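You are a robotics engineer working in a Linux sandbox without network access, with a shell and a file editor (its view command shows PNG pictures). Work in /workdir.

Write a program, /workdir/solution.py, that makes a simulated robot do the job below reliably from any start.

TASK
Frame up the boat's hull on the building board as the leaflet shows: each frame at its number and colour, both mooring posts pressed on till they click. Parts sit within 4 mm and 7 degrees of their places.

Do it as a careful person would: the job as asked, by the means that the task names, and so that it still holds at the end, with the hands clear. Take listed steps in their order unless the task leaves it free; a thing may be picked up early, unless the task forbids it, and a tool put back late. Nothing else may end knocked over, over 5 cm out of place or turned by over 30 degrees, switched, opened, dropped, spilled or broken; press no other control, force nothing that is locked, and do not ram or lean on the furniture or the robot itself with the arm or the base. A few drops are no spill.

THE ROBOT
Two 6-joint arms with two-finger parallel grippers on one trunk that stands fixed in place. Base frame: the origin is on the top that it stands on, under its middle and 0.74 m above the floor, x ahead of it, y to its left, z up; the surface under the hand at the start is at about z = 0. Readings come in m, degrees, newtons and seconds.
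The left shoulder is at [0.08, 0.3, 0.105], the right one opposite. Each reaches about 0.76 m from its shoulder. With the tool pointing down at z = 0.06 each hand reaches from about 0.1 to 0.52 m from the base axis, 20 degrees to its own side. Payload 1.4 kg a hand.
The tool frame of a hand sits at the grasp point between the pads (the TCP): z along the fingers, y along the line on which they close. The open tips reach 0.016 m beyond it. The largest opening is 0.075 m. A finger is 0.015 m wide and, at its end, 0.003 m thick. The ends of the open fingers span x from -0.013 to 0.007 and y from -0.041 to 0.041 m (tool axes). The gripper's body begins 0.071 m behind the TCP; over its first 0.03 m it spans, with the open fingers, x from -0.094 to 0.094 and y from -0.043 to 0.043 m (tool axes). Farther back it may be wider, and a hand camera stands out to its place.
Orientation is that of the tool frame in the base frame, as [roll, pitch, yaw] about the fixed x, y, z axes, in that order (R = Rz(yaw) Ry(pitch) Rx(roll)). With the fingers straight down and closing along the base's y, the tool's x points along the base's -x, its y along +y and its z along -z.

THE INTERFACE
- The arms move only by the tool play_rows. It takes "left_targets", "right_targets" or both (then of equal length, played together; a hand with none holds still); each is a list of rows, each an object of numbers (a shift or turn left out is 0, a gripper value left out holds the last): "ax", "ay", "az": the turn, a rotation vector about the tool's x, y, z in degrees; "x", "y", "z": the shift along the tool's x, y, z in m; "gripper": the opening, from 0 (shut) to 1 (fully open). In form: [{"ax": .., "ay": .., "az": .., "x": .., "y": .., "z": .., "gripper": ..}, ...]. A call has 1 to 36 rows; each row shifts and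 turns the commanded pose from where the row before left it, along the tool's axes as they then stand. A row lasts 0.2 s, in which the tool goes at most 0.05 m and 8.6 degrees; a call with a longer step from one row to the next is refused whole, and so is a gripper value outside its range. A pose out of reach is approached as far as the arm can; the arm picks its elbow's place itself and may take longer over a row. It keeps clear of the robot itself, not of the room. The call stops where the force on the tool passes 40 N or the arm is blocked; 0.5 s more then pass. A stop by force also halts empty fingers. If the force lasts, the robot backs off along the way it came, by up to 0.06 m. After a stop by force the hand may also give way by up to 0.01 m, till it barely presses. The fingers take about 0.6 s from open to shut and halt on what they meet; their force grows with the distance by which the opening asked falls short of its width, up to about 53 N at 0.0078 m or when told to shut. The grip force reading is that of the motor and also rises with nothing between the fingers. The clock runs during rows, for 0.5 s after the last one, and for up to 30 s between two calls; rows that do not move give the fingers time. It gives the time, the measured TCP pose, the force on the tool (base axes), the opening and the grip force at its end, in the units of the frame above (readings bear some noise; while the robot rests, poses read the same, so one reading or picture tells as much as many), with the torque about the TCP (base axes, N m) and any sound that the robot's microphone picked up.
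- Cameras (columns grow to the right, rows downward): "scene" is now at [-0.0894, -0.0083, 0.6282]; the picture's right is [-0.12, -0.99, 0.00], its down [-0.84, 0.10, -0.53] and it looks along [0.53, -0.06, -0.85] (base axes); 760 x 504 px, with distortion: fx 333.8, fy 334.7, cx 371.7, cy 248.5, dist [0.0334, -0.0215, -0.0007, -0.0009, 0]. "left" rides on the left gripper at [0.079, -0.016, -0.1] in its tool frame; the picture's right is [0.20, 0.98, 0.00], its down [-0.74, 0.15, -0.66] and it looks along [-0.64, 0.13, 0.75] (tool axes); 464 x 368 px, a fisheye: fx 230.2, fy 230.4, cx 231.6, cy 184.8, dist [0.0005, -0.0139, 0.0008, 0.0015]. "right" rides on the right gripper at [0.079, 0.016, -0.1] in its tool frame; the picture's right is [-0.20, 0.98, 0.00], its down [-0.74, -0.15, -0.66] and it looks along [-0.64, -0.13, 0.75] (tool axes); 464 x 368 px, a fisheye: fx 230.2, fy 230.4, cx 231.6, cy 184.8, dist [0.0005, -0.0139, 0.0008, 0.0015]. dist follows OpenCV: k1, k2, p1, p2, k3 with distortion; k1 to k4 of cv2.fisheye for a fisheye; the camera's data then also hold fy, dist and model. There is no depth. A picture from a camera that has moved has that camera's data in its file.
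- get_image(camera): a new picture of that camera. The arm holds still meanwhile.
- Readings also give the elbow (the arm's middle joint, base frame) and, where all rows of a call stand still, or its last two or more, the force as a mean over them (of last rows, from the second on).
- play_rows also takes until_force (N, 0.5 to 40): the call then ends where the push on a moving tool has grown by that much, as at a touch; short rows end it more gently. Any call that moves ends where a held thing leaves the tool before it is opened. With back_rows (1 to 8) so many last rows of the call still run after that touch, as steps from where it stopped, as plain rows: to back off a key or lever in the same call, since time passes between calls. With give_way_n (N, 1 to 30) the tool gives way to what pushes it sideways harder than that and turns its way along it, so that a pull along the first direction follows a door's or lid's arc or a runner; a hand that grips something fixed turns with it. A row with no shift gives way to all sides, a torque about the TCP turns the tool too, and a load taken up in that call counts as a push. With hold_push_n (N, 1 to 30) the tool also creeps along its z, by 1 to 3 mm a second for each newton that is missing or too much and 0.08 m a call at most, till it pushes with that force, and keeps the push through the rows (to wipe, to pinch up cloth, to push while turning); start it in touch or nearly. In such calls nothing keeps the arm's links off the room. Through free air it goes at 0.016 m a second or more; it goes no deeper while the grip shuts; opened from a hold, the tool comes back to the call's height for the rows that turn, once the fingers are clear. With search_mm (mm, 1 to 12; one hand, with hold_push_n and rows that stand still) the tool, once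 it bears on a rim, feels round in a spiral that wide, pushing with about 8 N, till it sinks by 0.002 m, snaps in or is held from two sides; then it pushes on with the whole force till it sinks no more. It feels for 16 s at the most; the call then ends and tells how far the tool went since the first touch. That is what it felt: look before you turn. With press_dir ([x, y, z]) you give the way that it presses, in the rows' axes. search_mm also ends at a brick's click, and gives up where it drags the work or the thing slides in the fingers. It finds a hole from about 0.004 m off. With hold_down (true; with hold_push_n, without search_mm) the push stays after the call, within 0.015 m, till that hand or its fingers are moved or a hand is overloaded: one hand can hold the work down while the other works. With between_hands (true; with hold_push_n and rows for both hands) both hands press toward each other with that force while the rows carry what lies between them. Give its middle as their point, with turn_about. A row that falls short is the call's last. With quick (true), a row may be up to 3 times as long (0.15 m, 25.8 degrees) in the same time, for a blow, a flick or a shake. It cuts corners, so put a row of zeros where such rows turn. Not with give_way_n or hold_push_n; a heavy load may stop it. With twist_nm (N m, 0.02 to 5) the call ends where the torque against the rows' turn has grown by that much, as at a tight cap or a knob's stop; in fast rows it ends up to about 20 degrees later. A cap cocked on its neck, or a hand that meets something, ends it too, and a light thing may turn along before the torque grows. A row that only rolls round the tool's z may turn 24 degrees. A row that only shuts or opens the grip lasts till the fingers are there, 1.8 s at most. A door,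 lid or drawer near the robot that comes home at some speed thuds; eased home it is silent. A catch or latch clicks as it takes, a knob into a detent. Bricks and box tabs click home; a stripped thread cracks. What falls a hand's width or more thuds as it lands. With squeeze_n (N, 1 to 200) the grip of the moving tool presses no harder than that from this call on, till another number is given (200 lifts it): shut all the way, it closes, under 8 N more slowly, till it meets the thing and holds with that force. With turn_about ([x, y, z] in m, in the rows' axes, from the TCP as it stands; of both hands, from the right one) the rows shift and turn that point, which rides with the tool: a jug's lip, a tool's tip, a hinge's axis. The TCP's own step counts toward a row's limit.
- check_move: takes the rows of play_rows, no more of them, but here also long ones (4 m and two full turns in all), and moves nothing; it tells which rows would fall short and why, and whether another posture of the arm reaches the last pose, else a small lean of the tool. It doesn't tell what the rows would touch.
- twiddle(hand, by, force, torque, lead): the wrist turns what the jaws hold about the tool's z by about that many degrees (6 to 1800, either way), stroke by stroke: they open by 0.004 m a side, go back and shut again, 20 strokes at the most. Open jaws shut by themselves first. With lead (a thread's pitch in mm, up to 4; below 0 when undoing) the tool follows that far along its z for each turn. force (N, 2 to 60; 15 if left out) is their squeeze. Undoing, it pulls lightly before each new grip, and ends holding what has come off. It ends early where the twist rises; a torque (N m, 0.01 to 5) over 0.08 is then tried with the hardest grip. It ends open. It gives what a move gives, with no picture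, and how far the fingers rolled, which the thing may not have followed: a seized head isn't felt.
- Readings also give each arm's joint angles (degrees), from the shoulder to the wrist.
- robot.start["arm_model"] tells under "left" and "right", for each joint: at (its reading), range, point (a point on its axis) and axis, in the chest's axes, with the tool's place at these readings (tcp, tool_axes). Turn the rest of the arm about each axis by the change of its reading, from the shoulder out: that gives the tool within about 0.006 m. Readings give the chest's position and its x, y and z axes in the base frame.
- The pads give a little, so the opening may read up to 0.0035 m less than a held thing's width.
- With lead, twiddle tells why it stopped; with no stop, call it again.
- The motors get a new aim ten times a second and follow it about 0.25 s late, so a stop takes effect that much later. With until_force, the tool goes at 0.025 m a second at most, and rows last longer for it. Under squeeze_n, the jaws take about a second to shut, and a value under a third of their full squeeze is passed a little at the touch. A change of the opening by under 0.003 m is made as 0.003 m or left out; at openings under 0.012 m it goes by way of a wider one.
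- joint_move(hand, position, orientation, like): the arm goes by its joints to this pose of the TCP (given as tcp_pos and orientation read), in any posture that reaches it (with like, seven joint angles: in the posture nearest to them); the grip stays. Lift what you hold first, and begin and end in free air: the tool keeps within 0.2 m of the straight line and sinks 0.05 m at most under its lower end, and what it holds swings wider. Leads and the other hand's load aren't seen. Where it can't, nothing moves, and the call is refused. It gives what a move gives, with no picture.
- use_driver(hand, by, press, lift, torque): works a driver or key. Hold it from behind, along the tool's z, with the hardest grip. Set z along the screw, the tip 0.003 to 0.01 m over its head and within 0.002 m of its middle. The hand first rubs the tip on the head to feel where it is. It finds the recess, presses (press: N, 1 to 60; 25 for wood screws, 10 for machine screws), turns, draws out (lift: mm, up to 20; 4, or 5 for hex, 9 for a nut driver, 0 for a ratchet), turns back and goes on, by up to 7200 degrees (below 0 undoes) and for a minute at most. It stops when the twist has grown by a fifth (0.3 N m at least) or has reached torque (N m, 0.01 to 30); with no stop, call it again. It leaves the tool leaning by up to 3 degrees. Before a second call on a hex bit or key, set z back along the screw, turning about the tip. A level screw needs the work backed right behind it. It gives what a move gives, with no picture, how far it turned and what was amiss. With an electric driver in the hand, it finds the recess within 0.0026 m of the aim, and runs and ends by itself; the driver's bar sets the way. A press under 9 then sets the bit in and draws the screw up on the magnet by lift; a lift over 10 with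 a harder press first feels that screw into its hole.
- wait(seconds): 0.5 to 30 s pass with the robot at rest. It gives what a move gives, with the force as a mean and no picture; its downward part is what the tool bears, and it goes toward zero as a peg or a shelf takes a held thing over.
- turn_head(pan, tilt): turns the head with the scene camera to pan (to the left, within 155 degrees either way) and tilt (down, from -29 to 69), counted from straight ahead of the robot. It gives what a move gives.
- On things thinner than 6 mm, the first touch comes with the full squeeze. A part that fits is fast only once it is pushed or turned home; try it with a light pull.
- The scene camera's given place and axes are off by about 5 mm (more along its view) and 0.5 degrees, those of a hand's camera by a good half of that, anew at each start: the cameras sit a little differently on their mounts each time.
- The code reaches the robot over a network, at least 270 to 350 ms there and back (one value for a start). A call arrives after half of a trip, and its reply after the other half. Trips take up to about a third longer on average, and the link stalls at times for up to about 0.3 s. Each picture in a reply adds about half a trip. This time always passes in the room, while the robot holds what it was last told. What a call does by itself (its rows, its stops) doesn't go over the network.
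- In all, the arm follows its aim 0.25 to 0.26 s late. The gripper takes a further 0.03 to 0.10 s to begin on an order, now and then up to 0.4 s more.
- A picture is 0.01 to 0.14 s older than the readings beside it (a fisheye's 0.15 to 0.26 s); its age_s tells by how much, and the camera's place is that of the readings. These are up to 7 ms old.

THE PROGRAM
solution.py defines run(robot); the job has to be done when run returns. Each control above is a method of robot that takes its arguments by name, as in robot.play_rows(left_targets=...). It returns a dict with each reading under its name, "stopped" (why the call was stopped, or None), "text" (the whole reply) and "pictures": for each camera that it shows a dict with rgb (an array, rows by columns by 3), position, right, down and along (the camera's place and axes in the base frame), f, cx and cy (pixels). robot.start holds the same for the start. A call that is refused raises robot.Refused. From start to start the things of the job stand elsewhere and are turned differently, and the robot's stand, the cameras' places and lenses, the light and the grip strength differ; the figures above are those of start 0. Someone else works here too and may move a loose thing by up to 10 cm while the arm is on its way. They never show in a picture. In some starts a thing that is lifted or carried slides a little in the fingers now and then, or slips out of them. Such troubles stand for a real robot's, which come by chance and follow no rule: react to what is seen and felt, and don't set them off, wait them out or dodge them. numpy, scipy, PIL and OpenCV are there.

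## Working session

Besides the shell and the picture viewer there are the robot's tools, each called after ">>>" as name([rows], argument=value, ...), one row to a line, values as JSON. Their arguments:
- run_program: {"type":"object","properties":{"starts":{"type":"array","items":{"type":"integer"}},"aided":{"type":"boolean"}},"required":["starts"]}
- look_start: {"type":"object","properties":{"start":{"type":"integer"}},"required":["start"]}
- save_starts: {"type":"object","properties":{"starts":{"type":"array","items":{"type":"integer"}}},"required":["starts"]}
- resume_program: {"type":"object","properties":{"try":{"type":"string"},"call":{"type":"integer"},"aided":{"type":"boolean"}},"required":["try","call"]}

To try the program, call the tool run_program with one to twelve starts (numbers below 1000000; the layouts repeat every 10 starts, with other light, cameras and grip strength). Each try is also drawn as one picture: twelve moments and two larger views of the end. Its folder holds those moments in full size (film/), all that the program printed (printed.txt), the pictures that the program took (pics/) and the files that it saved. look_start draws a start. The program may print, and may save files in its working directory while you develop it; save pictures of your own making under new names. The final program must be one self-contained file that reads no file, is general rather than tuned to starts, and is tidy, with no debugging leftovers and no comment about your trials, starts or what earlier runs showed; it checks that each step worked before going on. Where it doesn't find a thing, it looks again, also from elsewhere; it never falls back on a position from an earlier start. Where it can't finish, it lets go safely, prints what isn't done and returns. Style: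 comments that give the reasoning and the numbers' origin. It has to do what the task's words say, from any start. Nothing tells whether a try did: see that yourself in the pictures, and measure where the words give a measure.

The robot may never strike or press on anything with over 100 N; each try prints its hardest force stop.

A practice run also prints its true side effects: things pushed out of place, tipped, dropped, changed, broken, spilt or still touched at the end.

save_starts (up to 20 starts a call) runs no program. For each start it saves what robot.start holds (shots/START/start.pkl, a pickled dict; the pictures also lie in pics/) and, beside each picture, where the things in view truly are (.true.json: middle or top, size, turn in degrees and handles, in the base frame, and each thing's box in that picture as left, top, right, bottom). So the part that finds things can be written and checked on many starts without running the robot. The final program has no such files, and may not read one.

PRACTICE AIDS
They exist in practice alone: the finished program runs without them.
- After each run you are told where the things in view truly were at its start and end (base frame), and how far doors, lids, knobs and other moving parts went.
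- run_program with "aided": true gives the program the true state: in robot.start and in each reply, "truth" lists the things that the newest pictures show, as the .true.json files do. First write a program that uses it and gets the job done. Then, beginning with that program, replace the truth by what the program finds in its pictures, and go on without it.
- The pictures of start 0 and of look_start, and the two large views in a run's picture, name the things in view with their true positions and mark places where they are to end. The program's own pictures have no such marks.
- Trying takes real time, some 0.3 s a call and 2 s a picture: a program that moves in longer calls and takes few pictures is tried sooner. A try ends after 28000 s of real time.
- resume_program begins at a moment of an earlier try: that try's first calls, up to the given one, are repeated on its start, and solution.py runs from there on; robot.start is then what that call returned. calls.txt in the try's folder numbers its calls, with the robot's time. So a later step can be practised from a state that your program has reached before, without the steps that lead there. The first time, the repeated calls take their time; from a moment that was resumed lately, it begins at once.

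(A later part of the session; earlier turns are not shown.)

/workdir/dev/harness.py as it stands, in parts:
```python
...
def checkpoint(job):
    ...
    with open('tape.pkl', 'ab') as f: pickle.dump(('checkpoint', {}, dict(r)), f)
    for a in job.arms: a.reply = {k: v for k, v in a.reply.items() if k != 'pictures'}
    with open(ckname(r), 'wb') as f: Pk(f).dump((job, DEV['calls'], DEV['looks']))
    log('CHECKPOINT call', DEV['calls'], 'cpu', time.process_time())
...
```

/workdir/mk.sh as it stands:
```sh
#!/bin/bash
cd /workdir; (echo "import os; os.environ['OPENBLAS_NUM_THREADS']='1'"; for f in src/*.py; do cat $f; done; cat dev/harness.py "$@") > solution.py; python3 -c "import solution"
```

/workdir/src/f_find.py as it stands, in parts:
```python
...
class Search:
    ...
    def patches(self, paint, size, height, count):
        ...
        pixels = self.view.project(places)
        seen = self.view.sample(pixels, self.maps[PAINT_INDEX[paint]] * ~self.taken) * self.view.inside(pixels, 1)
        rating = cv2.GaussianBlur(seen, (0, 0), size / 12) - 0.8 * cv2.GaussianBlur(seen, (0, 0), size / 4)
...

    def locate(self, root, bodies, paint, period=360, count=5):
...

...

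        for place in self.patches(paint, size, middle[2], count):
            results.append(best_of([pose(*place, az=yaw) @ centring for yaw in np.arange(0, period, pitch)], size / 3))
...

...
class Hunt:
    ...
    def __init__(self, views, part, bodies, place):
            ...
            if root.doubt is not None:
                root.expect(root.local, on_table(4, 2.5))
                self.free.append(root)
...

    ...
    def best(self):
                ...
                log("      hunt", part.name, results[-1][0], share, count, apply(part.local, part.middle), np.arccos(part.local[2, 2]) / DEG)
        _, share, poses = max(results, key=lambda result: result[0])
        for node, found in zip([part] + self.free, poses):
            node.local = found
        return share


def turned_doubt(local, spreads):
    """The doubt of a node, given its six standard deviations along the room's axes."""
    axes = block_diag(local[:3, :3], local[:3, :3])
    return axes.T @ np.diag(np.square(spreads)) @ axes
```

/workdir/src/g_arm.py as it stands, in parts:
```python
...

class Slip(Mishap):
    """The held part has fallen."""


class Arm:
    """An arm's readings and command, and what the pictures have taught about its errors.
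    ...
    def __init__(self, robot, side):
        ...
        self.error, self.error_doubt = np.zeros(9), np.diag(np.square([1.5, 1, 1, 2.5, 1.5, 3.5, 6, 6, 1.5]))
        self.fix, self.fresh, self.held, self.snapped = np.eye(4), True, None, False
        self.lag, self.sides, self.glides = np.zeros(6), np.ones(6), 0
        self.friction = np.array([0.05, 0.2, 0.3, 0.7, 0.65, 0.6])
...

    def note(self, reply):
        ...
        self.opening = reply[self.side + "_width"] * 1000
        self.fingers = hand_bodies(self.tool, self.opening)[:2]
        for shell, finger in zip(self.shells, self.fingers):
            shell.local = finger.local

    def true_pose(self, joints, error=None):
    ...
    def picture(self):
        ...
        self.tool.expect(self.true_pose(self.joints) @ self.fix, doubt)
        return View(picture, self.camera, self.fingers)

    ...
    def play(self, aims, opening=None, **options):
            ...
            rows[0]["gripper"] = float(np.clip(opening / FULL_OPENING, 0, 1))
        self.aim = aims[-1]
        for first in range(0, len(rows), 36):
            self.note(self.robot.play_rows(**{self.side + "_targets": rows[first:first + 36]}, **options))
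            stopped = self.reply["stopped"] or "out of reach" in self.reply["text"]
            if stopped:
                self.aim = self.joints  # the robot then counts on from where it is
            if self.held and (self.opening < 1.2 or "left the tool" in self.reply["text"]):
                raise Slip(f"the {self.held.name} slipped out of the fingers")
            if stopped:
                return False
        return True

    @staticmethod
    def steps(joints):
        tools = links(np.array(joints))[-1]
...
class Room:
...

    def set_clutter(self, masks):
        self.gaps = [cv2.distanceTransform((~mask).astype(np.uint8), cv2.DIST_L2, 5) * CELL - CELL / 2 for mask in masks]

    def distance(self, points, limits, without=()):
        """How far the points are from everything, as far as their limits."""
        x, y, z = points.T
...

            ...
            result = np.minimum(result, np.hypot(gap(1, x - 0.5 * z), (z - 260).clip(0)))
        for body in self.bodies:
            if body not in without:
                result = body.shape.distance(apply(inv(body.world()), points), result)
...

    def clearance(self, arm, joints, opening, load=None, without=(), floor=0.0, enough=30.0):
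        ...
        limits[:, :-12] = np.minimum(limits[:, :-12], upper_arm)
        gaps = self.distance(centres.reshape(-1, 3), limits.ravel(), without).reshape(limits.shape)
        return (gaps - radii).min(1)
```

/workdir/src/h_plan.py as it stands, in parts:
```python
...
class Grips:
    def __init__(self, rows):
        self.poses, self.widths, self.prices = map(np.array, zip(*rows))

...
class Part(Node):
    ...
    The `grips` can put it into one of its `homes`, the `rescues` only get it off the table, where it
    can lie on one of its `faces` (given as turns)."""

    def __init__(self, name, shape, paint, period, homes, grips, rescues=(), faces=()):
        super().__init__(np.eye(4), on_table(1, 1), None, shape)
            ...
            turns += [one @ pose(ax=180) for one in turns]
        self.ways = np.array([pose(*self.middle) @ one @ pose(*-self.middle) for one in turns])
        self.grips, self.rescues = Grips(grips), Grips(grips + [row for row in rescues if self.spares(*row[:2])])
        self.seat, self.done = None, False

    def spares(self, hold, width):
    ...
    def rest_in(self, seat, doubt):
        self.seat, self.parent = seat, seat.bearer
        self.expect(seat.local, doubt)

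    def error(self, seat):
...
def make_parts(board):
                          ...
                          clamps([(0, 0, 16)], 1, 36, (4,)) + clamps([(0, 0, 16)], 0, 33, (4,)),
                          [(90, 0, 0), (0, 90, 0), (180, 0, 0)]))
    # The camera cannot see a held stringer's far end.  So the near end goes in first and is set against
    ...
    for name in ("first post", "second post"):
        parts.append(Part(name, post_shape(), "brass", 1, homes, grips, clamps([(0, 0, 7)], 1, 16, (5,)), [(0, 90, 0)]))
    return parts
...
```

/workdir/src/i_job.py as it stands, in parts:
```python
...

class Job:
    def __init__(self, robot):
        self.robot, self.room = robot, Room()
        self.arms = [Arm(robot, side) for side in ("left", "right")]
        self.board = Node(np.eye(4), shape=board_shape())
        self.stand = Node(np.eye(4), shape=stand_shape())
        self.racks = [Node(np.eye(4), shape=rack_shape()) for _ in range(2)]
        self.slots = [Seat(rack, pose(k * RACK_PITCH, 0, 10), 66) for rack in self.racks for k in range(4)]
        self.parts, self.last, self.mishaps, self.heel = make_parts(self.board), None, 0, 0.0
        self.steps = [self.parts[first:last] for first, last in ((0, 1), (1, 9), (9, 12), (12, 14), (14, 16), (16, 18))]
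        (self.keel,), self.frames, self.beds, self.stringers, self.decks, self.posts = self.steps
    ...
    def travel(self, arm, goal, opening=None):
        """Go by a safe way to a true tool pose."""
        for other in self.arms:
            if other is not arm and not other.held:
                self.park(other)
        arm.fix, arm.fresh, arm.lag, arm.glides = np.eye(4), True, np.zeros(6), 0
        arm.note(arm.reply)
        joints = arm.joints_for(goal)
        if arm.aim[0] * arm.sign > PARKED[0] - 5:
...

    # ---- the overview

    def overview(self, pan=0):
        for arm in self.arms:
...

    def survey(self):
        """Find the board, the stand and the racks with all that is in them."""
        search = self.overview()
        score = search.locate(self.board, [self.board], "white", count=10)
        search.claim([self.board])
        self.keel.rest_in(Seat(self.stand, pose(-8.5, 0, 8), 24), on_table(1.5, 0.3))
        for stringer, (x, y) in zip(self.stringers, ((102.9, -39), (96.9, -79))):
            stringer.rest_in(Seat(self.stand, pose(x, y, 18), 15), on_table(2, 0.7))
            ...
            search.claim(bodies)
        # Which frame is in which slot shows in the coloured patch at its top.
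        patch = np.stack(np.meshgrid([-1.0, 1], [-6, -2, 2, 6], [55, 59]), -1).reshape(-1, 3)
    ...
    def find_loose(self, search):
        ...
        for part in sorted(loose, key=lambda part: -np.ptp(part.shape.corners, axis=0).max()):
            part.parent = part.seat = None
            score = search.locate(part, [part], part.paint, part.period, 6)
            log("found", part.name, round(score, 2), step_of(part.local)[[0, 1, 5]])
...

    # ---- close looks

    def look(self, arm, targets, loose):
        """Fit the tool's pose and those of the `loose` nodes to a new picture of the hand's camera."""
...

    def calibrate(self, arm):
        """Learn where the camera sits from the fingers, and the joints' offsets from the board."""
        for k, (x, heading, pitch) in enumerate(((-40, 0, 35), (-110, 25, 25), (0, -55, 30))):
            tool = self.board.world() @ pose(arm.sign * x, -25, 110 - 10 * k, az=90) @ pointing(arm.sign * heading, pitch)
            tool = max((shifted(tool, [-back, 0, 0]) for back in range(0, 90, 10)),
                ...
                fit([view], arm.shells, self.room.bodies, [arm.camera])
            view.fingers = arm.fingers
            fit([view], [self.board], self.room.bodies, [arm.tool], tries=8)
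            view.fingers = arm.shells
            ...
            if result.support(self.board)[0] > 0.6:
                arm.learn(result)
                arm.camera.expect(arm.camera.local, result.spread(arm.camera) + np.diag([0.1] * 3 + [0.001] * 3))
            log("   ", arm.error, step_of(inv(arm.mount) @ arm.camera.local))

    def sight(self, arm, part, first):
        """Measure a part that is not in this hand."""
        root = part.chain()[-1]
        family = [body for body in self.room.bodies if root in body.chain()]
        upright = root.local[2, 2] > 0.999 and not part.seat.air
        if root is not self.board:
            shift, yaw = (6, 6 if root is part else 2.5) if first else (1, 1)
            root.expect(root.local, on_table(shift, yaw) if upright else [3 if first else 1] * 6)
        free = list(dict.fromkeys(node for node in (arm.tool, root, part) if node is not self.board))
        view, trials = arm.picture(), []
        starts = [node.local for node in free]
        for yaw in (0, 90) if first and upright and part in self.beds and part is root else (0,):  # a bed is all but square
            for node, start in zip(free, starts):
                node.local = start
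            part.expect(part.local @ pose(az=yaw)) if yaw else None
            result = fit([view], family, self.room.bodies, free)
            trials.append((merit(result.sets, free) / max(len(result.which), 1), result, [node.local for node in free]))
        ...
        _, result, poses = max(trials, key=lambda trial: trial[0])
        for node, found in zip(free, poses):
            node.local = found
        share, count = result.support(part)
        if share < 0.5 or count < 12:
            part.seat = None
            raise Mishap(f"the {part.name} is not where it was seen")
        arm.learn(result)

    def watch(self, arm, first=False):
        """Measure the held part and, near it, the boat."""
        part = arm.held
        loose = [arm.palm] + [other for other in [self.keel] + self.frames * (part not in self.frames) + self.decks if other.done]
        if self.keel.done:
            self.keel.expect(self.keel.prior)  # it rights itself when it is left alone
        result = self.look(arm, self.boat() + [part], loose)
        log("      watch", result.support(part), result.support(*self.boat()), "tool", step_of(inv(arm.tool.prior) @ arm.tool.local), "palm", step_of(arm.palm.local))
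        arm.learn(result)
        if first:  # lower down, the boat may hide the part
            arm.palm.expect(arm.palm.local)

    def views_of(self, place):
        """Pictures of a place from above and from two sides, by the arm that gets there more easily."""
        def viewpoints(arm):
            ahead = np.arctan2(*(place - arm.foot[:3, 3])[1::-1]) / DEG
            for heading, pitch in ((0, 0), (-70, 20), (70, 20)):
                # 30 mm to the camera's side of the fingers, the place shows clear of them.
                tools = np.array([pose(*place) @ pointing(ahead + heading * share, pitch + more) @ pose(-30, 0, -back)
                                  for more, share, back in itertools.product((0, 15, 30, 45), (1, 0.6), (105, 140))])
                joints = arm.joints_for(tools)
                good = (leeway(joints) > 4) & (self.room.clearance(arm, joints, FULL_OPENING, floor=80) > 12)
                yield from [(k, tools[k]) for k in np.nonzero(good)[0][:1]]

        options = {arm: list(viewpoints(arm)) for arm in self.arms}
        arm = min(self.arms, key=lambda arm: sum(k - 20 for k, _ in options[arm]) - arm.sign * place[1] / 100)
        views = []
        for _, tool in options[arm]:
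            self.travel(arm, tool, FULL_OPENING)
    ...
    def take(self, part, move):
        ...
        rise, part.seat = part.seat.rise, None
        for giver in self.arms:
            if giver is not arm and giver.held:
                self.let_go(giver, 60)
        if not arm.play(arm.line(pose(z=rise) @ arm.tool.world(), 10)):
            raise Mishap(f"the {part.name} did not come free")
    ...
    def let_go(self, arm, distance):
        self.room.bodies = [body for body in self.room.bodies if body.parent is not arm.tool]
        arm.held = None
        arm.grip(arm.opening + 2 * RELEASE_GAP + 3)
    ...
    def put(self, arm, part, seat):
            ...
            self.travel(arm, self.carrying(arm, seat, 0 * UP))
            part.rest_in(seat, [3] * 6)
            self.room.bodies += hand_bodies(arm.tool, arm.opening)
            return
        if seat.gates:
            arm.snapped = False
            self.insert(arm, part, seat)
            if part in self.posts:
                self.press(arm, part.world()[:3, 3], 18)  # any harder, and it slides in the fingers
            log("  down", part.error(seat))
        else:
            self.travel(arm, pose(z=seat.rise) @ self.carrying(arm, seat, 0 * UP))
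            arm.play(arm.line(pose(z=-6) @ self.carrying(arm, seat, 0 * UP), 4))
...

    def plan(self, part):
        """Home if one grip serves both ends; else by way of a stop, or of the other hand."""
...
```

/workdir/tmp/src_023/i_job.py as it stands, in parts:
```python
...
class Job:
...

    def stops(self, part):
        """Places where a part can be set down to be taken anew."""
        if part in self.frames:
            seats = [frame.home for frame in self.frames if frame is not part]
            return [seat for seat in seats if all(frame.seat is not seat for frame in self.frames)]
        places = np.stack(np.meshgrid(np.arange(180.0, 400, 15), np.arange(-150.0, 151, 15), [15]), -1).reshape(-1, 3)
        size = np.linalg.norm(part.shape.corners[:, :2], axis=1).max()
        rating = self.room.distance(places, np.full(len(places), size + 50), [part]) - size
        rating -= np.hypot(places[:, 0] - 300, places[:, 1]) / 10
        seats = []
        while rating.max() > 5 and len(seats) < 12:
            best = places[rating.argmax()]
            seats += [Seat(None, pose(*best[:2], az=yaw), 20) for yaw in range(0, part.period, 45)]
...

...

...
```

```bash
cd /workdir && cp -r src tmp/src_030 && python3 - <<'E'
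import re
def sub(f, a, b, n=1):
    s=open(f).read(); assert s.count(a)>=1, (f,a); assert n==0 or s.count(a)==n, (f,a,s.count(a)); open(f,'w').write(s.replace(a,b))
g='src/g_arm.py'
sub(g,'''class Slip(Mishap):
    """The held part has fallen."""


''','')
sub(g,'''        self.fix, self.fresh, self.held, self.snapped = np.eye(4), True, None, False
''','''        self.fix, self.fresh, self.held, self.snapped, self.other = np.eye(4), True, None, False, None
''')
sub(g,'''        self.fingers = hand_bodies(self.tool, self.opening)[:2]
        for shell, finger in zip(self.shells, self.fingers):
            shell.local = finger.local
''','''        self.hand = hand_bodies(self.tool, self.opening)
        for shell, finger in zip(self.shells, self.hand):
            shell.local = finger.local

    def in_the_way(self):
        """The other hand is parked, unless it holds something."""
        return self.other.hand if self.other.held else []
''')
sub(g,"return View(picture, self.camera, self.fingers)","return View(picture, self.camera, self.hand[:2] + self.in_the_way())")
sub(g,'''        self.aim = aims[-1]
        for first in range(0, len(rows), 36):
            self.note(self.robot.play_rows(**{self.side + "_targets": rows[first:first + 36]}, **options))
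            stopped = self.reply["stopped"] or "out of reach" in self.reply["text"]
            if stopped:
                self.aim = self.joints  # the robot then counts on from where it is
            if self.held and (self.opening < 1.2 or "left the tool" in self.reply["text"]):
                raise Slip(f"the {self.held.name} slipped out of the fingers")
            if stopped:
                return False
        return True
''','''        for first in range(0, len(rows), 36):
            self.note(self.robot.play_rows(**{self.side + "_targets": rows[first:first + 36]}, **options))
            stopped = self.reply["stopped"] or "out of reach" in self.reply["text"]
            # After a stop, the robot counts on from where it is.
            self.aim = self.joints if stopped else aims[:first + 36][-1]
            if self.held and (self.opening < 1.2 or "left the tool" in self.reply["text"]):
                part, self.held = self.held, None
                part.lose(fell=True)
                raise Mishap(f"the {part.name} slipped out of the fingers")
            if stopped:
                return False
        return True
''')
sub(g,'''    def distance(self, points, limits, without=()):
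        """How far the points are from everything, as far as their limits."""''','''    def distance(self, points, limits, without=(), also=()):
        """How far the points are from everything, as far as their limits."""''')
sub(g,"        for body in self.bodies:\n            if body not in without:","        for body in [*self.bodies, *also]:\n            if body not in without:")
sub(g,"limits.ravel(), without).reshape","limits.ravel(), without, arm.in_the_way()).reshape")
sub(g,'''    def set_clutter(self, masks):''','''    def family(self, root):
        """A thing and all that it bears."""
        return [body for body in self.bodies if root in body.chain()]

    def set_clutter(self, masks):''')

h='src/h_plan.py'
sub(h,"        self.seat, self.done = None, False\n","        self.seat, self.done, self.seen, self.fell = None, False, False, False\n")
sub(h,'''        self.seat, self.parent = seat, seat.bearer
        self.expect(seat.local, doubt)
''','''        self.seat, self.parent, self.seen, self.fell = seat, seat.bearer, True, False
        self.expect(seat.local, doubt)

    def lose(self, fell):
        """It is no longer known where the part is; its pose is the last that it had."""
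        self.seat, self.fell = None, fell
        if fell:
            self.local, self.parent = self.world(), None

    def centre(self):
        return apply(self.world(), self.middle)
''')

f='src/f_find.py'
sub(f,'''        _, share, poses = max(results, key=lambda result: result[0])
        for node, found in zip([part] + self.free, poses):
            node.local = found
        return share
''','''        _, share, poses = max(results, key=lambda result: result[0])
        for node, found in zip([part] + self.free, poses):
            node.local = found
        return share

    def bearer(self):
        """What the part rests on or leans against, or None if it lies on the bare table; it is then set level."""
        part = self.part
        points = apply(part.local, part.shape.points)
        for body in self.near:
            if body.shape.distance(apply(inv(body.world()), points), np.full(len(points), 3.0)).min() < 3:
                return body.chain()[-1]
        axis = max([*part.local[:3, :3].T, *-part.local[:3, :3].T], key=lambda axis: axis[2])
        if axis[2] > 0.9992:  # within 2.3 degrees
            part.local = pose(*part.centre(), *np.cross(axis, UP) / DEG) @ shifted(part.local, -part.centre())
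        part.local = shifted(part.local, -UP * apply(part.local, part.shape.points)[:, 2].min())
        return None
''')

j='src/i_job.py'
sub(j,'''class Job:
''','''PANS = (0, 25, -25)  # of the head, for a first look and for two more


class Job:
''')
sub(j,'''        self.board = Node(np.eye(4), shape=board_shape())
''','''        self.arms[0].other, self.arms[1].other = self.arms[::-1]
        self.board = Node(np.eye(4), shape=board_shape())
''')
sub(j,'''        self.parts, self.last, self.mishaps, self.heel = make_parts(self.board), None, 0, 0.0
''','''        self.parts, self.heel = make_parts(self.board), 0.0
        self.busy = self.last = self.errand = None  # the arm, the part and the seat of the latest move
''')
sub(j,'''        arm.fix, arm.fresh, arm.lag, arm.glides = np.eye(4), True, np.zeros(6), 0
        arm.note(arm.reply)
''','''        self.busy, arm.fix, arm.fresh, arm.lag, arm.glides = arm, np.eye(4), True, np.zeros(6), 0
        arm.note(arm.reply)
''')
sub(j,'''    # ---- the overview

    def overview(self, pan=0):''','''    def back_off(self, arm):
        """Come up and away from whatever went wrong."""
        arm.lag = np.zeros(6)
        if not arm.held and arm.opening < 8:
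            arm.grip(10)
        arm.play(arm.line(shifted(arm.tool.world(), (UP if arm.held else outward(arm.tool.world())) * 50), 10, 1))

    # ---- the overview

    def overview(self, pan):''')
sub(j,'''    def survey(self):
        """Find the board, the stand and the racks with all that is in them."""
        search = self.overview()
''','''    def survey(self, pan):
        """Find the board, the stand and the racks with all that is in them, and the parts on the bare table."""
        search = self.overview(pan)
''')
s=open(j).read()
a=s.index('        # Which frame is in which slot shows'); b=s.index('    # ---- close looks')
s=s[:a]+'''        if min(scores) < 0.48:
            raise Mishap("the board, the stand and the racks are not all to be seen")
        # Which frame is in which slot shows in the coloured patch at its top.
        patch = np.stack(np.meshgrid([-1.0, 1], [-6, -2, 2, 6], [55, 59]), -1).reshape(-1, 3)
        seen = np.array([search.colour_at(apply(slot.world(), patch)) for slot in self.slots])
        misfit = seen - PAINT_LOG[[PAINT_INDEX[colour] for colour in COLOURS]][:, None]
        misfit = (hue_of(misfit) ** 2).sum(-1) + 0.5 * misfit.mean(-1) ** 2
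        for frame, slot in zip(self.frames, linear_sum_assignment(misfit)[1]):
            frame.rest_in(self.slots[slot], [0.4, 1.5, 0.1, 0.5, 2, 0.5])
        self.room.bodies = [self.board, self.stand, *self.racks, self.keel, *self.frames, *self.stringers]
        log("survey", np.round(scores, 2), linear_sum_assignment(misfit)[1] , step_of(self.board.local))
        search = Search(search.view)
        search.claim(self.room.bodies)
        for part in self.decks + self.beds + self.posts:
            self.find_on_table(search, part)
        self.room.set_clutter(search.clutter())

    def find_on_table(self, search, part):
        """Look for a part that stands upright on the bare table; True if it is found."""
        last, part.parent, part.seat = part.world(), None, None
        score = search.locate(part, [part], part.paint, part.period, 6)
        log("found", part.name, round(score, 2), step_of(part.local)[[0, 1, 5]])
        if score > 0.55:
            part.rest_in(Seat(None, part.local, 15), on_table(2, 3))
            search.claim([part])
            self.room.bodies.append(part)
        else:
            part.local = last
        return score > 0.55

    # ---- finding a part again

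    def seek(self, part):
        """Look for a part that has fallen or been moved, alone or with what bears it; True if it is found."""
        root, last = part.chain()[-1], [part.centre()] if part.seen else []
        if part.fell and self.hunt(part, last.pop()):
            return True
        for pan in PANS:
            search = self.overview(pan)
            if root in (self.stand, *self.racks) and pan == PANS[0] and self.follow(search, root):
                part.rest_in(Seat(part.parent, part.prior, 66), part.doubt)
                return True
            self.room.bodies = [body for body in self.room.bodies if body is not part]
            search.claim(self.room.bodies)
            found = part.paint != "ply" and self.find_on_table(search, part)
            self.room.set_clutter(search.clutter())
            # Found where a close look has just missed it, the part does not stand as the head takes it to.
            if found and all(norm(part.centre() - place) > 10 for place in last):
                return True
            patches = search.patches(LIT_PLY if part.paint == "ply" else PAINT_INDEX[part.paint], part.radius, 5, 2)
            if any(self.hunt(part, place) for place in [*last, *patches]):
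                return True
            last = []
        return False

    def follow(self, search, root):
        """If the stand or a rack has been moved, find it anew; True if so."""
        family, before, search = self.room.family(root), root.local, Search(search.view)
        search.claim([body for body in self.room.bodies if body not in family])
        staying = search.slide(root, family, 5)[0]
        search.locate(root, family, "wood", 360, 4)
        log("follow", staying, search.slide(root, family, 1)[0], step_of(inv(before) @ root.local))
        if search.slide(root, family, 1)[0] < staying + 0.05:
            root.local = before
            return False
        search.claim(family)
        self.room.set_clutter(search.clutter())
        return True

    def hunt(self, part, place):
        """Look closely round a place for a part that may lie any way; True if it is found."""
        self.room.bodies = [body for body in self.room.bodies if body is not part]
        part.lose(fell=True)
        place = place * (1 - UP) + 30 * UP
        views = self.views_of(place)
        part.fell = False
        if not views:
            return False
        hunt = Hunt(views, part, self.room.bodies, place)
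        share = hunt.best()
        log("HUNT", part.name, len(views), share, part.centre(), np.arccos(part.local[2, 2]) / DEG)
        if share < 0.55:
            return False
        bearer = hunt.bearer()
        local = part.local if bearer is None else inv(bearer.world()) @ part.local
        part.rest_in(Seat(bearer, local, 20 if bearer is None else 66 if part in self.frames else 50), [1.5] * 3 + [2] * 3)
        self.room.bodies.append(part)
        return True

'''+s[b:]
a=s.index('    def look(self, arm, targets, loose):'); b=s.index('    def calibrate(self, arm):')
s=s[:a]+s[b:]
s=s.replace('''            view.fingers = arm.fingers
''','''            view.fingers = arm.hand[:2]
''')
s=s.replace('''        """Learn where the camera sits from the fingers, and the joints' offsets from the board."""
''','''        """Learn where the camera sits from the fingers, and the joints' offsets from the board."""
        seen = 0
''')
s=s.replace('''                arm.learn(result)
                arm.camera.expect(''','''                seen += 1
                arm.learn(result)
                arm.camera.expect(''')
s=s.replace('''step_of(inv(arm.mount) @ arm.camera.local))
''','''step_of(inv(arm.mount) @ arm.camera.local))
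        if seen < 2:
            raise Mishap(f"the {arm.side} hand does not see the board where the head saw it")
''')
s=s.replace('''        family = [body for body in self.room.bodies if root in body.chain()]
        upright = root.local[2, 2] > 0.999 and not part.seat.air
        if root is not self.board:
            shift, yaw = (6, 6 if root is part else 2.5) if first else (1, 1)
            root.expect(root.local, on_table(shift, yaw) if upright else [3 if first else 1] * 6)
''','''        family, level = self.room.family(root), np.abs(root.local[2, :3]).max() > 0.9999 and not part.seat.air
        if root is not self.board:
            shift, yaw = (6, 6 if root is part else 2.5) if first else (1, 1)
            root.expect(root.local, turned_doubt(root.local, on_table(shift, yaw)) if level else [4 if first else 1] * 6)
''')
s=s.replace('''        for yaw in (0, 90) if first and upright and part in self.beds and part is root else (0,):  # a bed is all but square
            for node, start in zip(free, starts):
                node.local = start
            part.expect(part.local @ pose(az=yaw)) if yaw else None
''','''        for other in [None] + part.lookalikes * (first and part is root and not part.seat.air):
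            for node, start in zip(free, starts):
                node.local = start
            if other is not None:
                part.expect(part.local @ other, turned_doubt(other, np.sqrt(np.diag(part.doubt))))
''')
s=s.replace('''            part.seat = None
            raise Mishap(f"the {part.name} is not where it was seen")''','''            part.local = starts[-1]
            part.lose(fell=False)
            raise Mishap(f"the {part.name} is not where it was seen")''')
a=s.index('    def watch(self, arm, first=False):'); b=s.index('    def views_of(self, place):')
s=s[:a]+'''    def watch(self, arm, first=False):
        """Measure the held part and, near it, the boat."""
        part, boat, view = arm.held, self.room.family(self.board), arm.picture()
        loose = [other for other in [self.keel] + self.frames * (part not in self.frames) + self.decks if other.done]
        if self.keel.done:
            self.keel.expect(self.keel.prior)  # it rights itself when it is left alone
        result = fit([view], boat + [part], self.room.bodies, [arm.tool, arm.palm] + loose)
        if self.has_slid(arm, view, *result.support(part)):
            result = fit([view], boat + [part], self.room.bodies, result.free)
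        log("      watch", result.support(part), result.support(*boat), "tool", step_of(inv(arm.tool.prior) @ arm.tool.local), "palm", step_of(arm.palm.local))
        arm.learn(result)
        if first:  # lower down, the boat may hide the part
            arm.palm.expect(arm.palm.local)

    def has_slid(self, arm, view, share, count):
        """If the held part shows clearly better somewhere else between the pads, take it to be there."""
        if share > 0.9 or not count:
            return False
        part = arm.held
        part.parent = slide = Node(np.eye(4), [5, 0.3, 5, 0.5, 7, 0.5], arm.palm)
        better, part.parent = fit([view], [part], self.room.bodies, [slide], tries=6).support(part), arm.palm
        if better[0] < share + 0.06 + 3 / count or better[1] < 0.7 * count:
            return False
        log("SLID", share, count, better, step_of(slide.local))
        part.expect(slide.local @ part.local)
        return True

'''+s[b:]
s=s.replace("for heading, pitch in ((0, 0), (-70, 20), (70, 20)):","for heading, pitch in ((0, 0), (-70, 20), (0, 40), (70, 20)):")
s=s.replace('"""Pictures of a place from above and from two sides,','"""Pictures of a place from above and from three sides,')
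s=s.replace('''        for giver in self.arms:
            if giver is not arm and giver.held:
                self.let_go(giver, 60)
''','''        if arm.other.held:
            self.let_go(arm.other, 60)
''')
s=s.replace('''        self.room.bodies = [body for body in self.room.bodies if body.parent is not arm.tool]
''','')
s=s.replace('''            self.room.bodies += hand_bodies(arm.tool, arm.opening)
''','')
s=s.replace('''        for other in self.arms:
            if other is not arm and not other.held:
                self.park(other)
''','''        if not arm.other.held:
            self.park(arm.other)
''')
a=s.index('    def plan(self, part):')
s=s[:a]+'''    def stops(self, part):
        """Where a part can wait upright: a frame in another's free slot, the smaller parts on the table."""
        if part in self.frames:
            return self.vacant(part, [seat for frame in self.frames if frame is not part for seat in frame.homes])
        return [] if part is self.keel else self.table_stops(part, part.faces[0])

    def plan(self, part):
        """Home if one grip serves both ends; else by way of a stop, or of the other hand."""
        homes = self.vacant(part, part.homes)
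        usual = Planner(self.room, self.arms, part, homes, part.grips)
        move = usual.home()
        if part.seat.air or move and move.price < STOP_PRICE + 2:
            return move
        if part.world()[2, 2] > 0.97:
            move = cheapest([move, usual.to_stop(self.stops(part), part.grips)])
            if move:
                return move
        # A part that has fallen over is taken in any way that it can be, if only to get it out into the open.
        anyhow = Planner(self.room, self.arms, part, homes, part.rescues)
        lying = [stop for face in part.faces[1:] for stop in self.table_stops(part, face, 2)]
        moves = [move, anyhow.home(), usual.to_stop(self.stops(part), part.rescues), anyhow.to_stop(lying, part.rescues)]
        return cheapest(moves) or usual.to_other_hand() or anyhow.to_stop(lying, part.rescues, np.zeros(len(lying)))

    def set_down(self, arm):
        """Put the held part on the table, on whichever face the hand can best manage."""
        part = arm.held
        part.local, part.parent = inv(arm.palm.world()) @ part.world(), arm.palm
        grips = Grips([(inv(part.world()) @ arm.tool.world(), arm.opening, 0)])
        stops = [stop for face in part.faces for stop in self.table_stops(part, face)]
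        prices = Planner(self.room, self.arms, part, stops, grips).ends[arm][:, 0]
        self.put(arm, part, stops[prices.argmin()])

    def advance(self, parts):
        """Do the next thing toward seating one of the parts."""
        for arm in self.arms:
            if arm.held and arm.held.seat is None:  # its move went wrong: once more, and then a new grip
                seat, self.errand = self.errand, None
                return self.put(arm, arm.held, seat) if seat else self.set_down(arm)
        if self.last in parts and self.last.seat is None:
            self.seek(self.last)
        # A part that is on its way goes on; otherwise the hardest goes first, while there is room.
        moves = []
        for part in sorted(parts, key=lambda part: part is not self.last):
            move = part.seat and self.vacant(part, part.homes) and self.plan(part)
            moves += [(move.price, part, move)] if move else []
            if part is self.last and (moves or part.seat and part.seat.air):
                break
        if not moves:
            return self.find_a_way(parts)
        _, self.last, move = max(moves, key=lambda entry: entry[0])
        log("PLAN", self.last.name, move.arm.side, "home" if move.seat in self.last.homes else "air" if move.seat.air else "stop", round(np.arccos(-move.hold[2, 2]) / DEG), apply(move.hold, [0, 0, 10]), move.price)
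        self.errand = move.seat
        if self.take(self.last, move):
            self.put(move.arm, self.last, move.seat)

    def find_a_way(self, parts):
        """None of the parts can be taken as things stand."""
        for arm in self.arms:
            if arm.held:
                return self.set_down(arm)
        for part in parts:
            if part.seat:
                part.lose(fell=True)
            if self.seek(part):
                return
        raise Mishap(f"the {parts[0].name} is nowhere to be seen")

    def persist(self, action, tries, finished):
        """Repeat an action, backing off after each mishap, till it has had its effect."""
        upset = False
        for attempt in range(tries):
            checkpoint(self)
            try:
                if upset and self.busy:
                    self.back_off(self.busy)
                upset = False
                action(attempt)
            except (Mishap, self.robot.Refused) as mishap:
                print(f"Trouble: {mishap}.")
                log("MISHAP", mishap)
                upset = True
            if not upset and finished():
                return True
        return False

    def prepare(self, attempt):
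        self.survey(PANS[attempt])
        for arm in self.arms:
            self.calibrate(arm)

    def clear_hands(self, _):
        for arm in sorted(self.arms, key=lambda arm: not arm.held):
            if arm.held:
                self.set_down(arm)
            self.park(arm)

    def build(self):
        if not self.keel.seen and not self.persist(self.prepare, len(PANS), lambda: True):
            return
        for group in self.steps:
            while parts := [part for part in group if not part.done]:
                if not self.persist(lambda _: self.advance(parts), 12, lambda: any(part.done for part in parts)):
                    return


def run(robot):
    job = Job(robot)
    job.build()
    job.persist(job.clear_hands, 3, lambda: True)
    missing = [part.name for part in job.parts if not part.done]
    print("Not done: " + ", ".join(missing) if missing else "The hull is framed up and both posts have clicked.")
'''
open(j,'w').write(s)
sub(f,"seen = self.view.sample(pixels, self.maps[PAINT_INDEX[paint]] * ~self.taken)","seen = self.view.sample(pixels, self.maps[paint] * ~self.taken)")
sub(f,"self.patches(paint, size, middle[2], count)","self.patches(PAINT_INDEX[paint], size, middle[2], count)")
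sub(h,"grips, rescues=(), faces=()):","grips, rescues=(), faces=(), lookalikes=()):")
sub(h,'''    can lie on one of its `faces` (given as turns)."""''','''    can lie on one of its `faces`.  Those are given as turns, as are the `lookalikes` that only a close look tells apart."""''')
sub(h,'''        self.ways = np.array([pose(*self.middle) @ one @ pose(*-self.middle) for one in turns])
''','''        self.ways = np.array([pose(*self.middle) @ one @ pose(*-self.middle) for one in turns])
        self.lookalikes = [pose(*self.middle, *one) @ pose(*-self.middle) for one in lookalikes]
''')
sub(h,"[(90, 0, 0), (0, 90, 0), (180, 0, 0)]))","[(90, 0, 0), (0, 90, 0), (180, 0, 0)], [(0, 0, 90)]))")
sub(h,"clamps([(0, 0, 7)], 1, 16, (5,)), [(0, 90, 0)]))","clamps([(0, 0, 7)], 1, 16, (5,)), [(0, 90, 0)], [(0, 180, 0)]))")
E
grep -n "Slip\|\.boat()\|self\.look(\|arm\.fingers\|self\.fingers" src/*.py
```

```text
src/c_vision.py:33:        self.node, self.fingers = node, list(fingers)
```

```bash
cd /workdir && grep -h PLAN runs/030_start3[037]/log.txt | awk '{print $NF}' | sort -n | tail -12 | tr '\n' ' ' && python3 - <<'E'
def sub(f, a, b, n=1):
    s=open(f).read(); assert s.count(a)>=1, (f,a); assert n==0 or s.count(a)==n, (f,a,s.count(a)); open(f,'w').write(s.replace(a,b))
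h='src/h_plan.py';j='src/i_job.py';f='src/f_find.py'
sub(h,"grips, rescues=(), faces=(), lookalikes=()):","grips, rescues=(), faces=()):")
sub(h,'''    can lie on one of its `faces`.  Those are given as turns, as are the `lookalikes` that only a close look tells apart."""''','''    can lie on one of its `faces` (given as turns)."""''')
sub(h,'''        self.lookalikes = [pose(*self.middle, *one) @ pose(*-self.middle) for one in lookalikes]
''','')
sub(h,"(180, 0, 0)], [(0, 0, 90)]))","(180, 0, 0)]))")
sub(h,"[(0, 90, 0)], [(0, 180, 0)]))","[(0, 90, 0)]))")
sub(h,"        self.seat, self.done, self.seen, self.fell = None, False, False, False\n","        self.seat = self.last_seat = None\n        self.done = self.fell = False\n")
sub(h,"        self.seat, self.parent, self.seen, self.fell = seat, seat.bearer, True, False\n","        self.seat, self.last_seat, self.parent, self.fell = seat, seat, seat.bearer, False\n")
sub(f,"root.expect(root.local, on_table(4, 2.5))","root.expect(root.local, turned_doubt(root.local, on_table(4, 2.5)))")
sub(j,'''        search.claim([self.board])
''','''        search.claim([self.board])
        self.board.doubt = None  # all else is measured from it
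''')
sub(j,'''[part.centre()] if part.seen else []
        if part.fell and self.hunt(part, last.pop()):''','''[part.centre()] if part.last_seat else []
        if (part.fell or root is self.board) and self.hunt(part, last.pop()):''')
sub(j,"part.rest_in(Seat(part.parent, part.prior, 66), part.doubt)","part.rest_in(part.last_seat, part.doubt)")
sub(j,'''        if share < 0.55:
            return False
''','''        if share < 0.55:
            part.local = hunt.last
            return False
''')
sub(j,'''        self.room.bodies.append(part)
        return True

''','''        self.room.bodies.append(part)
        for home in part.homes:
            if part not in self.posts and self.seated(part, home):
                self.leave_in(part, home)
        return True

''')
sub(j,'''        for other in [None] + part.lookalikes * (first and part is root and not part.seat.air):
            for node, start in zip(free, starts):
                node.local = start
            if other is not None:
                part.expect(part.local @ other, turned_doubt(other, np.sqrt(np.diag(part.doubt))))
''','''        # From afar, a bed looks square and a lying post's ends look alike.
        twin = 90 if part in self.beds else 180 if part in self.posts and abs(part.local[2, 2]) < 0.5 else 0
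        for yaw in (0, twin) if twin and first and part is root else (0,):
            for node, start in zip(free, starts):
                node.local = start
            if yaw:
                part.expect(pose(*part.centre(), az=yaw) @ shifted(part.local, -part.centre()))
''')
sub(j,'''        for node, found in zip(free, poses):
            node.local = found
        share, count = result.support(part)
        if share < 0.5 or count < 12:
            part.local = starts[-1]
''','''        share, count = result.support(part)
        shown = share >= 0.5 and count >= 12
        for node, found in zip(free, poses if shown else starts):
            node.local = found
        if not shown:
''')
sub(j,'''            part.rest_in(seat, [3] * 6)
            return
''','''            part.seat = seat
            part.expect(part.local, [1] * 6)
            return
''')
sub(j,'''        part.local, part.parent = inv(arm.palm.world()) @ part.world(), arm.palm
''','')
sub(j,'''        if seat.gates:
            part.expect(seat.local, [0.4, 0.4, 0.2, 0.5, 0.1, 0.15] if part is self.keel else [0.3, 0.2, 0.2, 0.3, 0.6, 1.5])
        part.done = seat in part.homes
''','''        if seat.gates:
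            self.leave_in(part, seat)

    def leave_in(self, part, seat):
        """A part that sits right is where its seat is, within the seat's play."""
        part.rest_in(seat, [0.4, 0.4, 0.2, 0.5, 0.1, 0.15] if part is self.keel else [0.3, 0.2, 0.2, 0.3, 0.6, 1.5])
        part.done = seat in part.homes
''')
sub(j,'''                seat, self.errand = self.errand, None
                return self.put(arm, arm.held, seat) if seat else self.set_down(arm)
''','''                move, self.errand = self.errand, None
                return self.put(arm, arm.held, move.seat) if move and move.arm is arm else self.set_down(arm)
''')
sub(j,"        self.errand = move.seat\n","        self.errand = move\n")
sub(j,"        self.busy = self.last = self.errand = None  # the arm, the part and the seat of the latest move\n","        self.busy = self.last = self.errand = None  # the latest arm, part and move\n")
sub(j,"self.parts, self.heel = make_parts(self.board), 0.0","self.parts, self.heel, self.upset = make_parts(self.board), 0.0, False")
sub(j,'''        upset = False
        for attempt in range(tries):
            checkpoint(self)
            try:
                if upset and self.busy:
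                    self.back_off(self.busy)
                upset = False
                action(attempt)
''','''        for attempt in range(tries):
            checkpoint(self)
            try:
                if self.upset and self.busy:
                    self.back_off(self.busy)
                self.upset = False
                action(attempt)
''')
sub(j,'''                upset = True
            if not upset and finished():''','''                self.upset = True
            if not self.upset and finished():''')
sub(j,'''        if not arm.held and arm.opening < 8:
            arm.grip(10)
''','''        if not arm.held:
            arm.grip(arm.opening + 6)
''')
sub(j,'''        if part.world()[2, 2] > 0.97:
            move = cheapest([move, usual.to_stop(self.stops(part), part.grips)])
            if move:
                return move
''','''        stops = self.stops(part)
        move = cheapest([move, usual.to_stop(stops, part.grips)])
        if move and move.price < 4 * STOP_PRICE:
            return move
''')
sub(j,"usual.to_stop(self.stops(part), part.rescues)","usual.to_stop(stops, part.rescues)")
sub(j,"if not self.keel.seen and not self.persist","if not self.persist")
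sub(j,'''            self.seek(self.last)
''','''            if self.seek(self.last) and self.last.done:
                return
''')
sub(j,'''        if self.last in parts and self.last.seat is None:
            if self.seek(self.last) and self.last.done:
                return
''','''        if self.last in parts and self.last.seat is None and self.seek(self.last) and self.last.done:
            return
''')
s=open('dev/harness.py').read()
a=s.index('def run(robot):')
s=s[:a]+'''def run(robot):
    cv2.setNumThreads(1)
    tap = Tap(robot)
    with open('tape.pkl', 'ab') as f: pickle.dump(('start', {}, dict(robot.start)), f)
    if robot.start['time'] > 1:
        job, DEV['calls'], DEV['looks'] = Un(open(nearest_ck(robot.start), 'rb')).load()
        job.robot = tap
        for a in job.arms: a.robot = tap
        job = refresh(job); DEV['resumed'] = True
    else: job = Job(tap)
    try:
        job.build()
        job.persist(job.clear_hands, 3, lambda: True)
        print('NOT DONE', [part.name for part in job.parts if not part.done]); log('END', [part.name for part in job.parts if not part.done])
    except Exception as e:
        log('CRASH', traceback.format_exc()); print('CRASH', repr(e))
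_prepare = Job.prepare
Job.prepare = lambda self, k: None if DEV.get('resumed') else _prepare(self, k)
def refresh(job):
    """Carry an old pickled job over to the present shapes, grips and seats."""
    class Fake: start = pickle.load(open('/workdir/shots/0/start.pkl', 'rb'))
    new = Job(Fake); new.robot = job.robot
    node = {id(a): b for a, b in zip([job.board, job.stand] + job.racks + job.parts, [new.board, new.stand] + new.racks + new.parts)}
    for a, b in zip([job.board, job.stand] + job.racks, [new.board, new.stand] + new.racks): b.local, b.prior = a.local, a.prior; b.doubt = getattr(a, 'doubt', None)
    new.board.doubt = None
    seats = {id(a): b for a, b in zip(job.slots, new.slots)}
    for p, q in zip(job.parts, new.parts): seats.update({id(a): b for a, b in zip(p.homes, q.homes)})
    seat = lambda s: s and (seats.get(id(s)) or Seat(node.get(id(s.bearer)), s.local, s.rise, air=s.air))
    for p, q in zip(job.parts, new.parts):
        q.local, q.prior, q.doubt, q.done, q.fell = p.local, p.prior, p.doubt, p.done, getattr(p, 'fell', False)
        q.parent = node.get(id(p.parent), p.parent)
        q.seat, q.last_seat = seat(p.seat), seat(getattr(p, 'last_seat', p.seat))
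        if p is job.last: new.last = q
    for a, b in zip(job.arms, new.arms):
        for k, v in vars(b).items():
            if not hasattr(a, k): setattr(a, k, v)
        a.held = node.get(id(a.held)); a.hand = hand_bodies(a.tool, a.opening)
    job.arms[0].other, job.arms[1].other = job.arms[::-1]
    new.arms, new.room.gaps, new.upset, new.busy = job.arms, job.room.gaps, getattr(job, 'upset', False), getattr(job, 'busy', None)
    if getattr(job, 'errand', None): new.errand = job.errand._replace(seat=seat(job.errand.seat))
    new.room.bodies = [node.get(id(b), b) for b in job.room.bodies]
    return new
'''
s=s.replace('''    for a in job.arms: a.reply = {k: v for k, v in a.reply.items() if k != 'pictures'}
    with open(ckname''','''    for a in job.arms: a.reply = {k: v for k, v in a.reply.items() if k != 'pictures'}
    with open(ckname''')
open('dev/harness.py','w').write(s)
E
cat > mkfinal.sh <<'E'
#!/bin/bash
# the clean program: the sources without development lines
cd /workdir; cat src/*.py | grep -v -E '^\s*(log|checkpoint)\(' > ${1:-solution.py}; python3 -c "import ast;ast.parse(open('${1:-solution.py}').read())"
E
chmod +x mkfinal.sh; ./mk.sh; sed -n '/    def take/,/    def let_go/p' src/i_job.py | tail -22; python3 -m pyflakes --version; python3 -m pylint --version; python3 -m flake8 --version
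```

```text
4.27 4.34 4.38 4.51 5.85 5.98 6.43 9.30 10.14 10.86 11.95 12.07             if norm(off) < 1.8:
                break
        if not arm.play(arm.line(over(0), 6), until_force=18):
            raise Mishap(f"the fingers met something on the way to the {part.name}")
        off = step_of(inv(over(0)) @ arm.tool.world())
        arm.grip(0)
        log("closed", arm.opening, "off", off)
        if not -4 < arm.opening - move.width < 3 or arm.opening < 1.5:
            arm.grip(move.width + 2 * OPEN_GAP)
            raise Mishap(f"the fingers did not close on the {part.name} as they should")
        # The pads centre the part and square it up; the rest stays as it was seen.
        arm.palm.expect(np.eye(4), [1.2, 0.4, 1.2, 0.8, 1.5, 0.6])
        part.parent, arm.held = arm.palm, part
        part.expect(inv(hold @ pose(off[0], 0, off[2], 0, off[4], 0)))
        rise, part.seat = part.seat.rise, None
        if arm.other.held:
            self.let_go(arm.other, 60)
        if not arm.play(arm.line(pose(z=rise) @ arm.tool.world(), 10)):
            raise Mishap(f"the {part.name} did not come free")
        return True
    def let_go(self, arm, distance):
python3.13: No module named pyflakes
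python3.13: No module named pylint
python3.13: No module named flake8
```

```bash
cd /workdir && python3 - <<'E'
def sub(f, a, b, n=1):
    s=open(f).read(); assert s.count(a)>=1, (f,a); assert n==0 or s.count(a)==n, (f,a,s.count(a)); open(f,'w').write(s.replace(a,b))
h='src/h_plan.py';j='src/i_job.py'
sub(h,'''    def centre(self):''','''    def shun(self, hold):
        """Make a grip that has failed dearer, and those much like it."""
        for grips in (self.grips, self.rescues):
            off = inv(hold @ TIP) @ grips.poses @ TIP
            grips.prices += 5 * ((np.linalg.norm(off[:, :3, 3], axis=1) < 4) & (off[:, 2, 2] > 0.98))

    def centre(self):''')
sub(h,"self.poses, self.widths, self.prices = map(np.array, zip(*rows))","self.poses, self.widths, self.prices = (np.array(column, float) for column in zip(*rows))")
sub(j,'''            raise Mishap(f"the fingers met something''','''            part.shun(hold)
            raise Mishap(f"the fingers met something''')
sub(j,'''            arm.grip(move.width + 2 * OPEN_GAP)
            raise''','''            arm.grip(move.width + 2 * OPEN_GAP - 6)
            part.shun(hold)
            raise''')
sub(j,'''            raise Mishap(f"the {part.name} did not come free")''','''            part.lose(fell=True)
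            self.let_go(arm, 10)
            raise Mishap(f"the {part.name} did not come free")''')
E
./mk.sh
```

```text
(no output)
```

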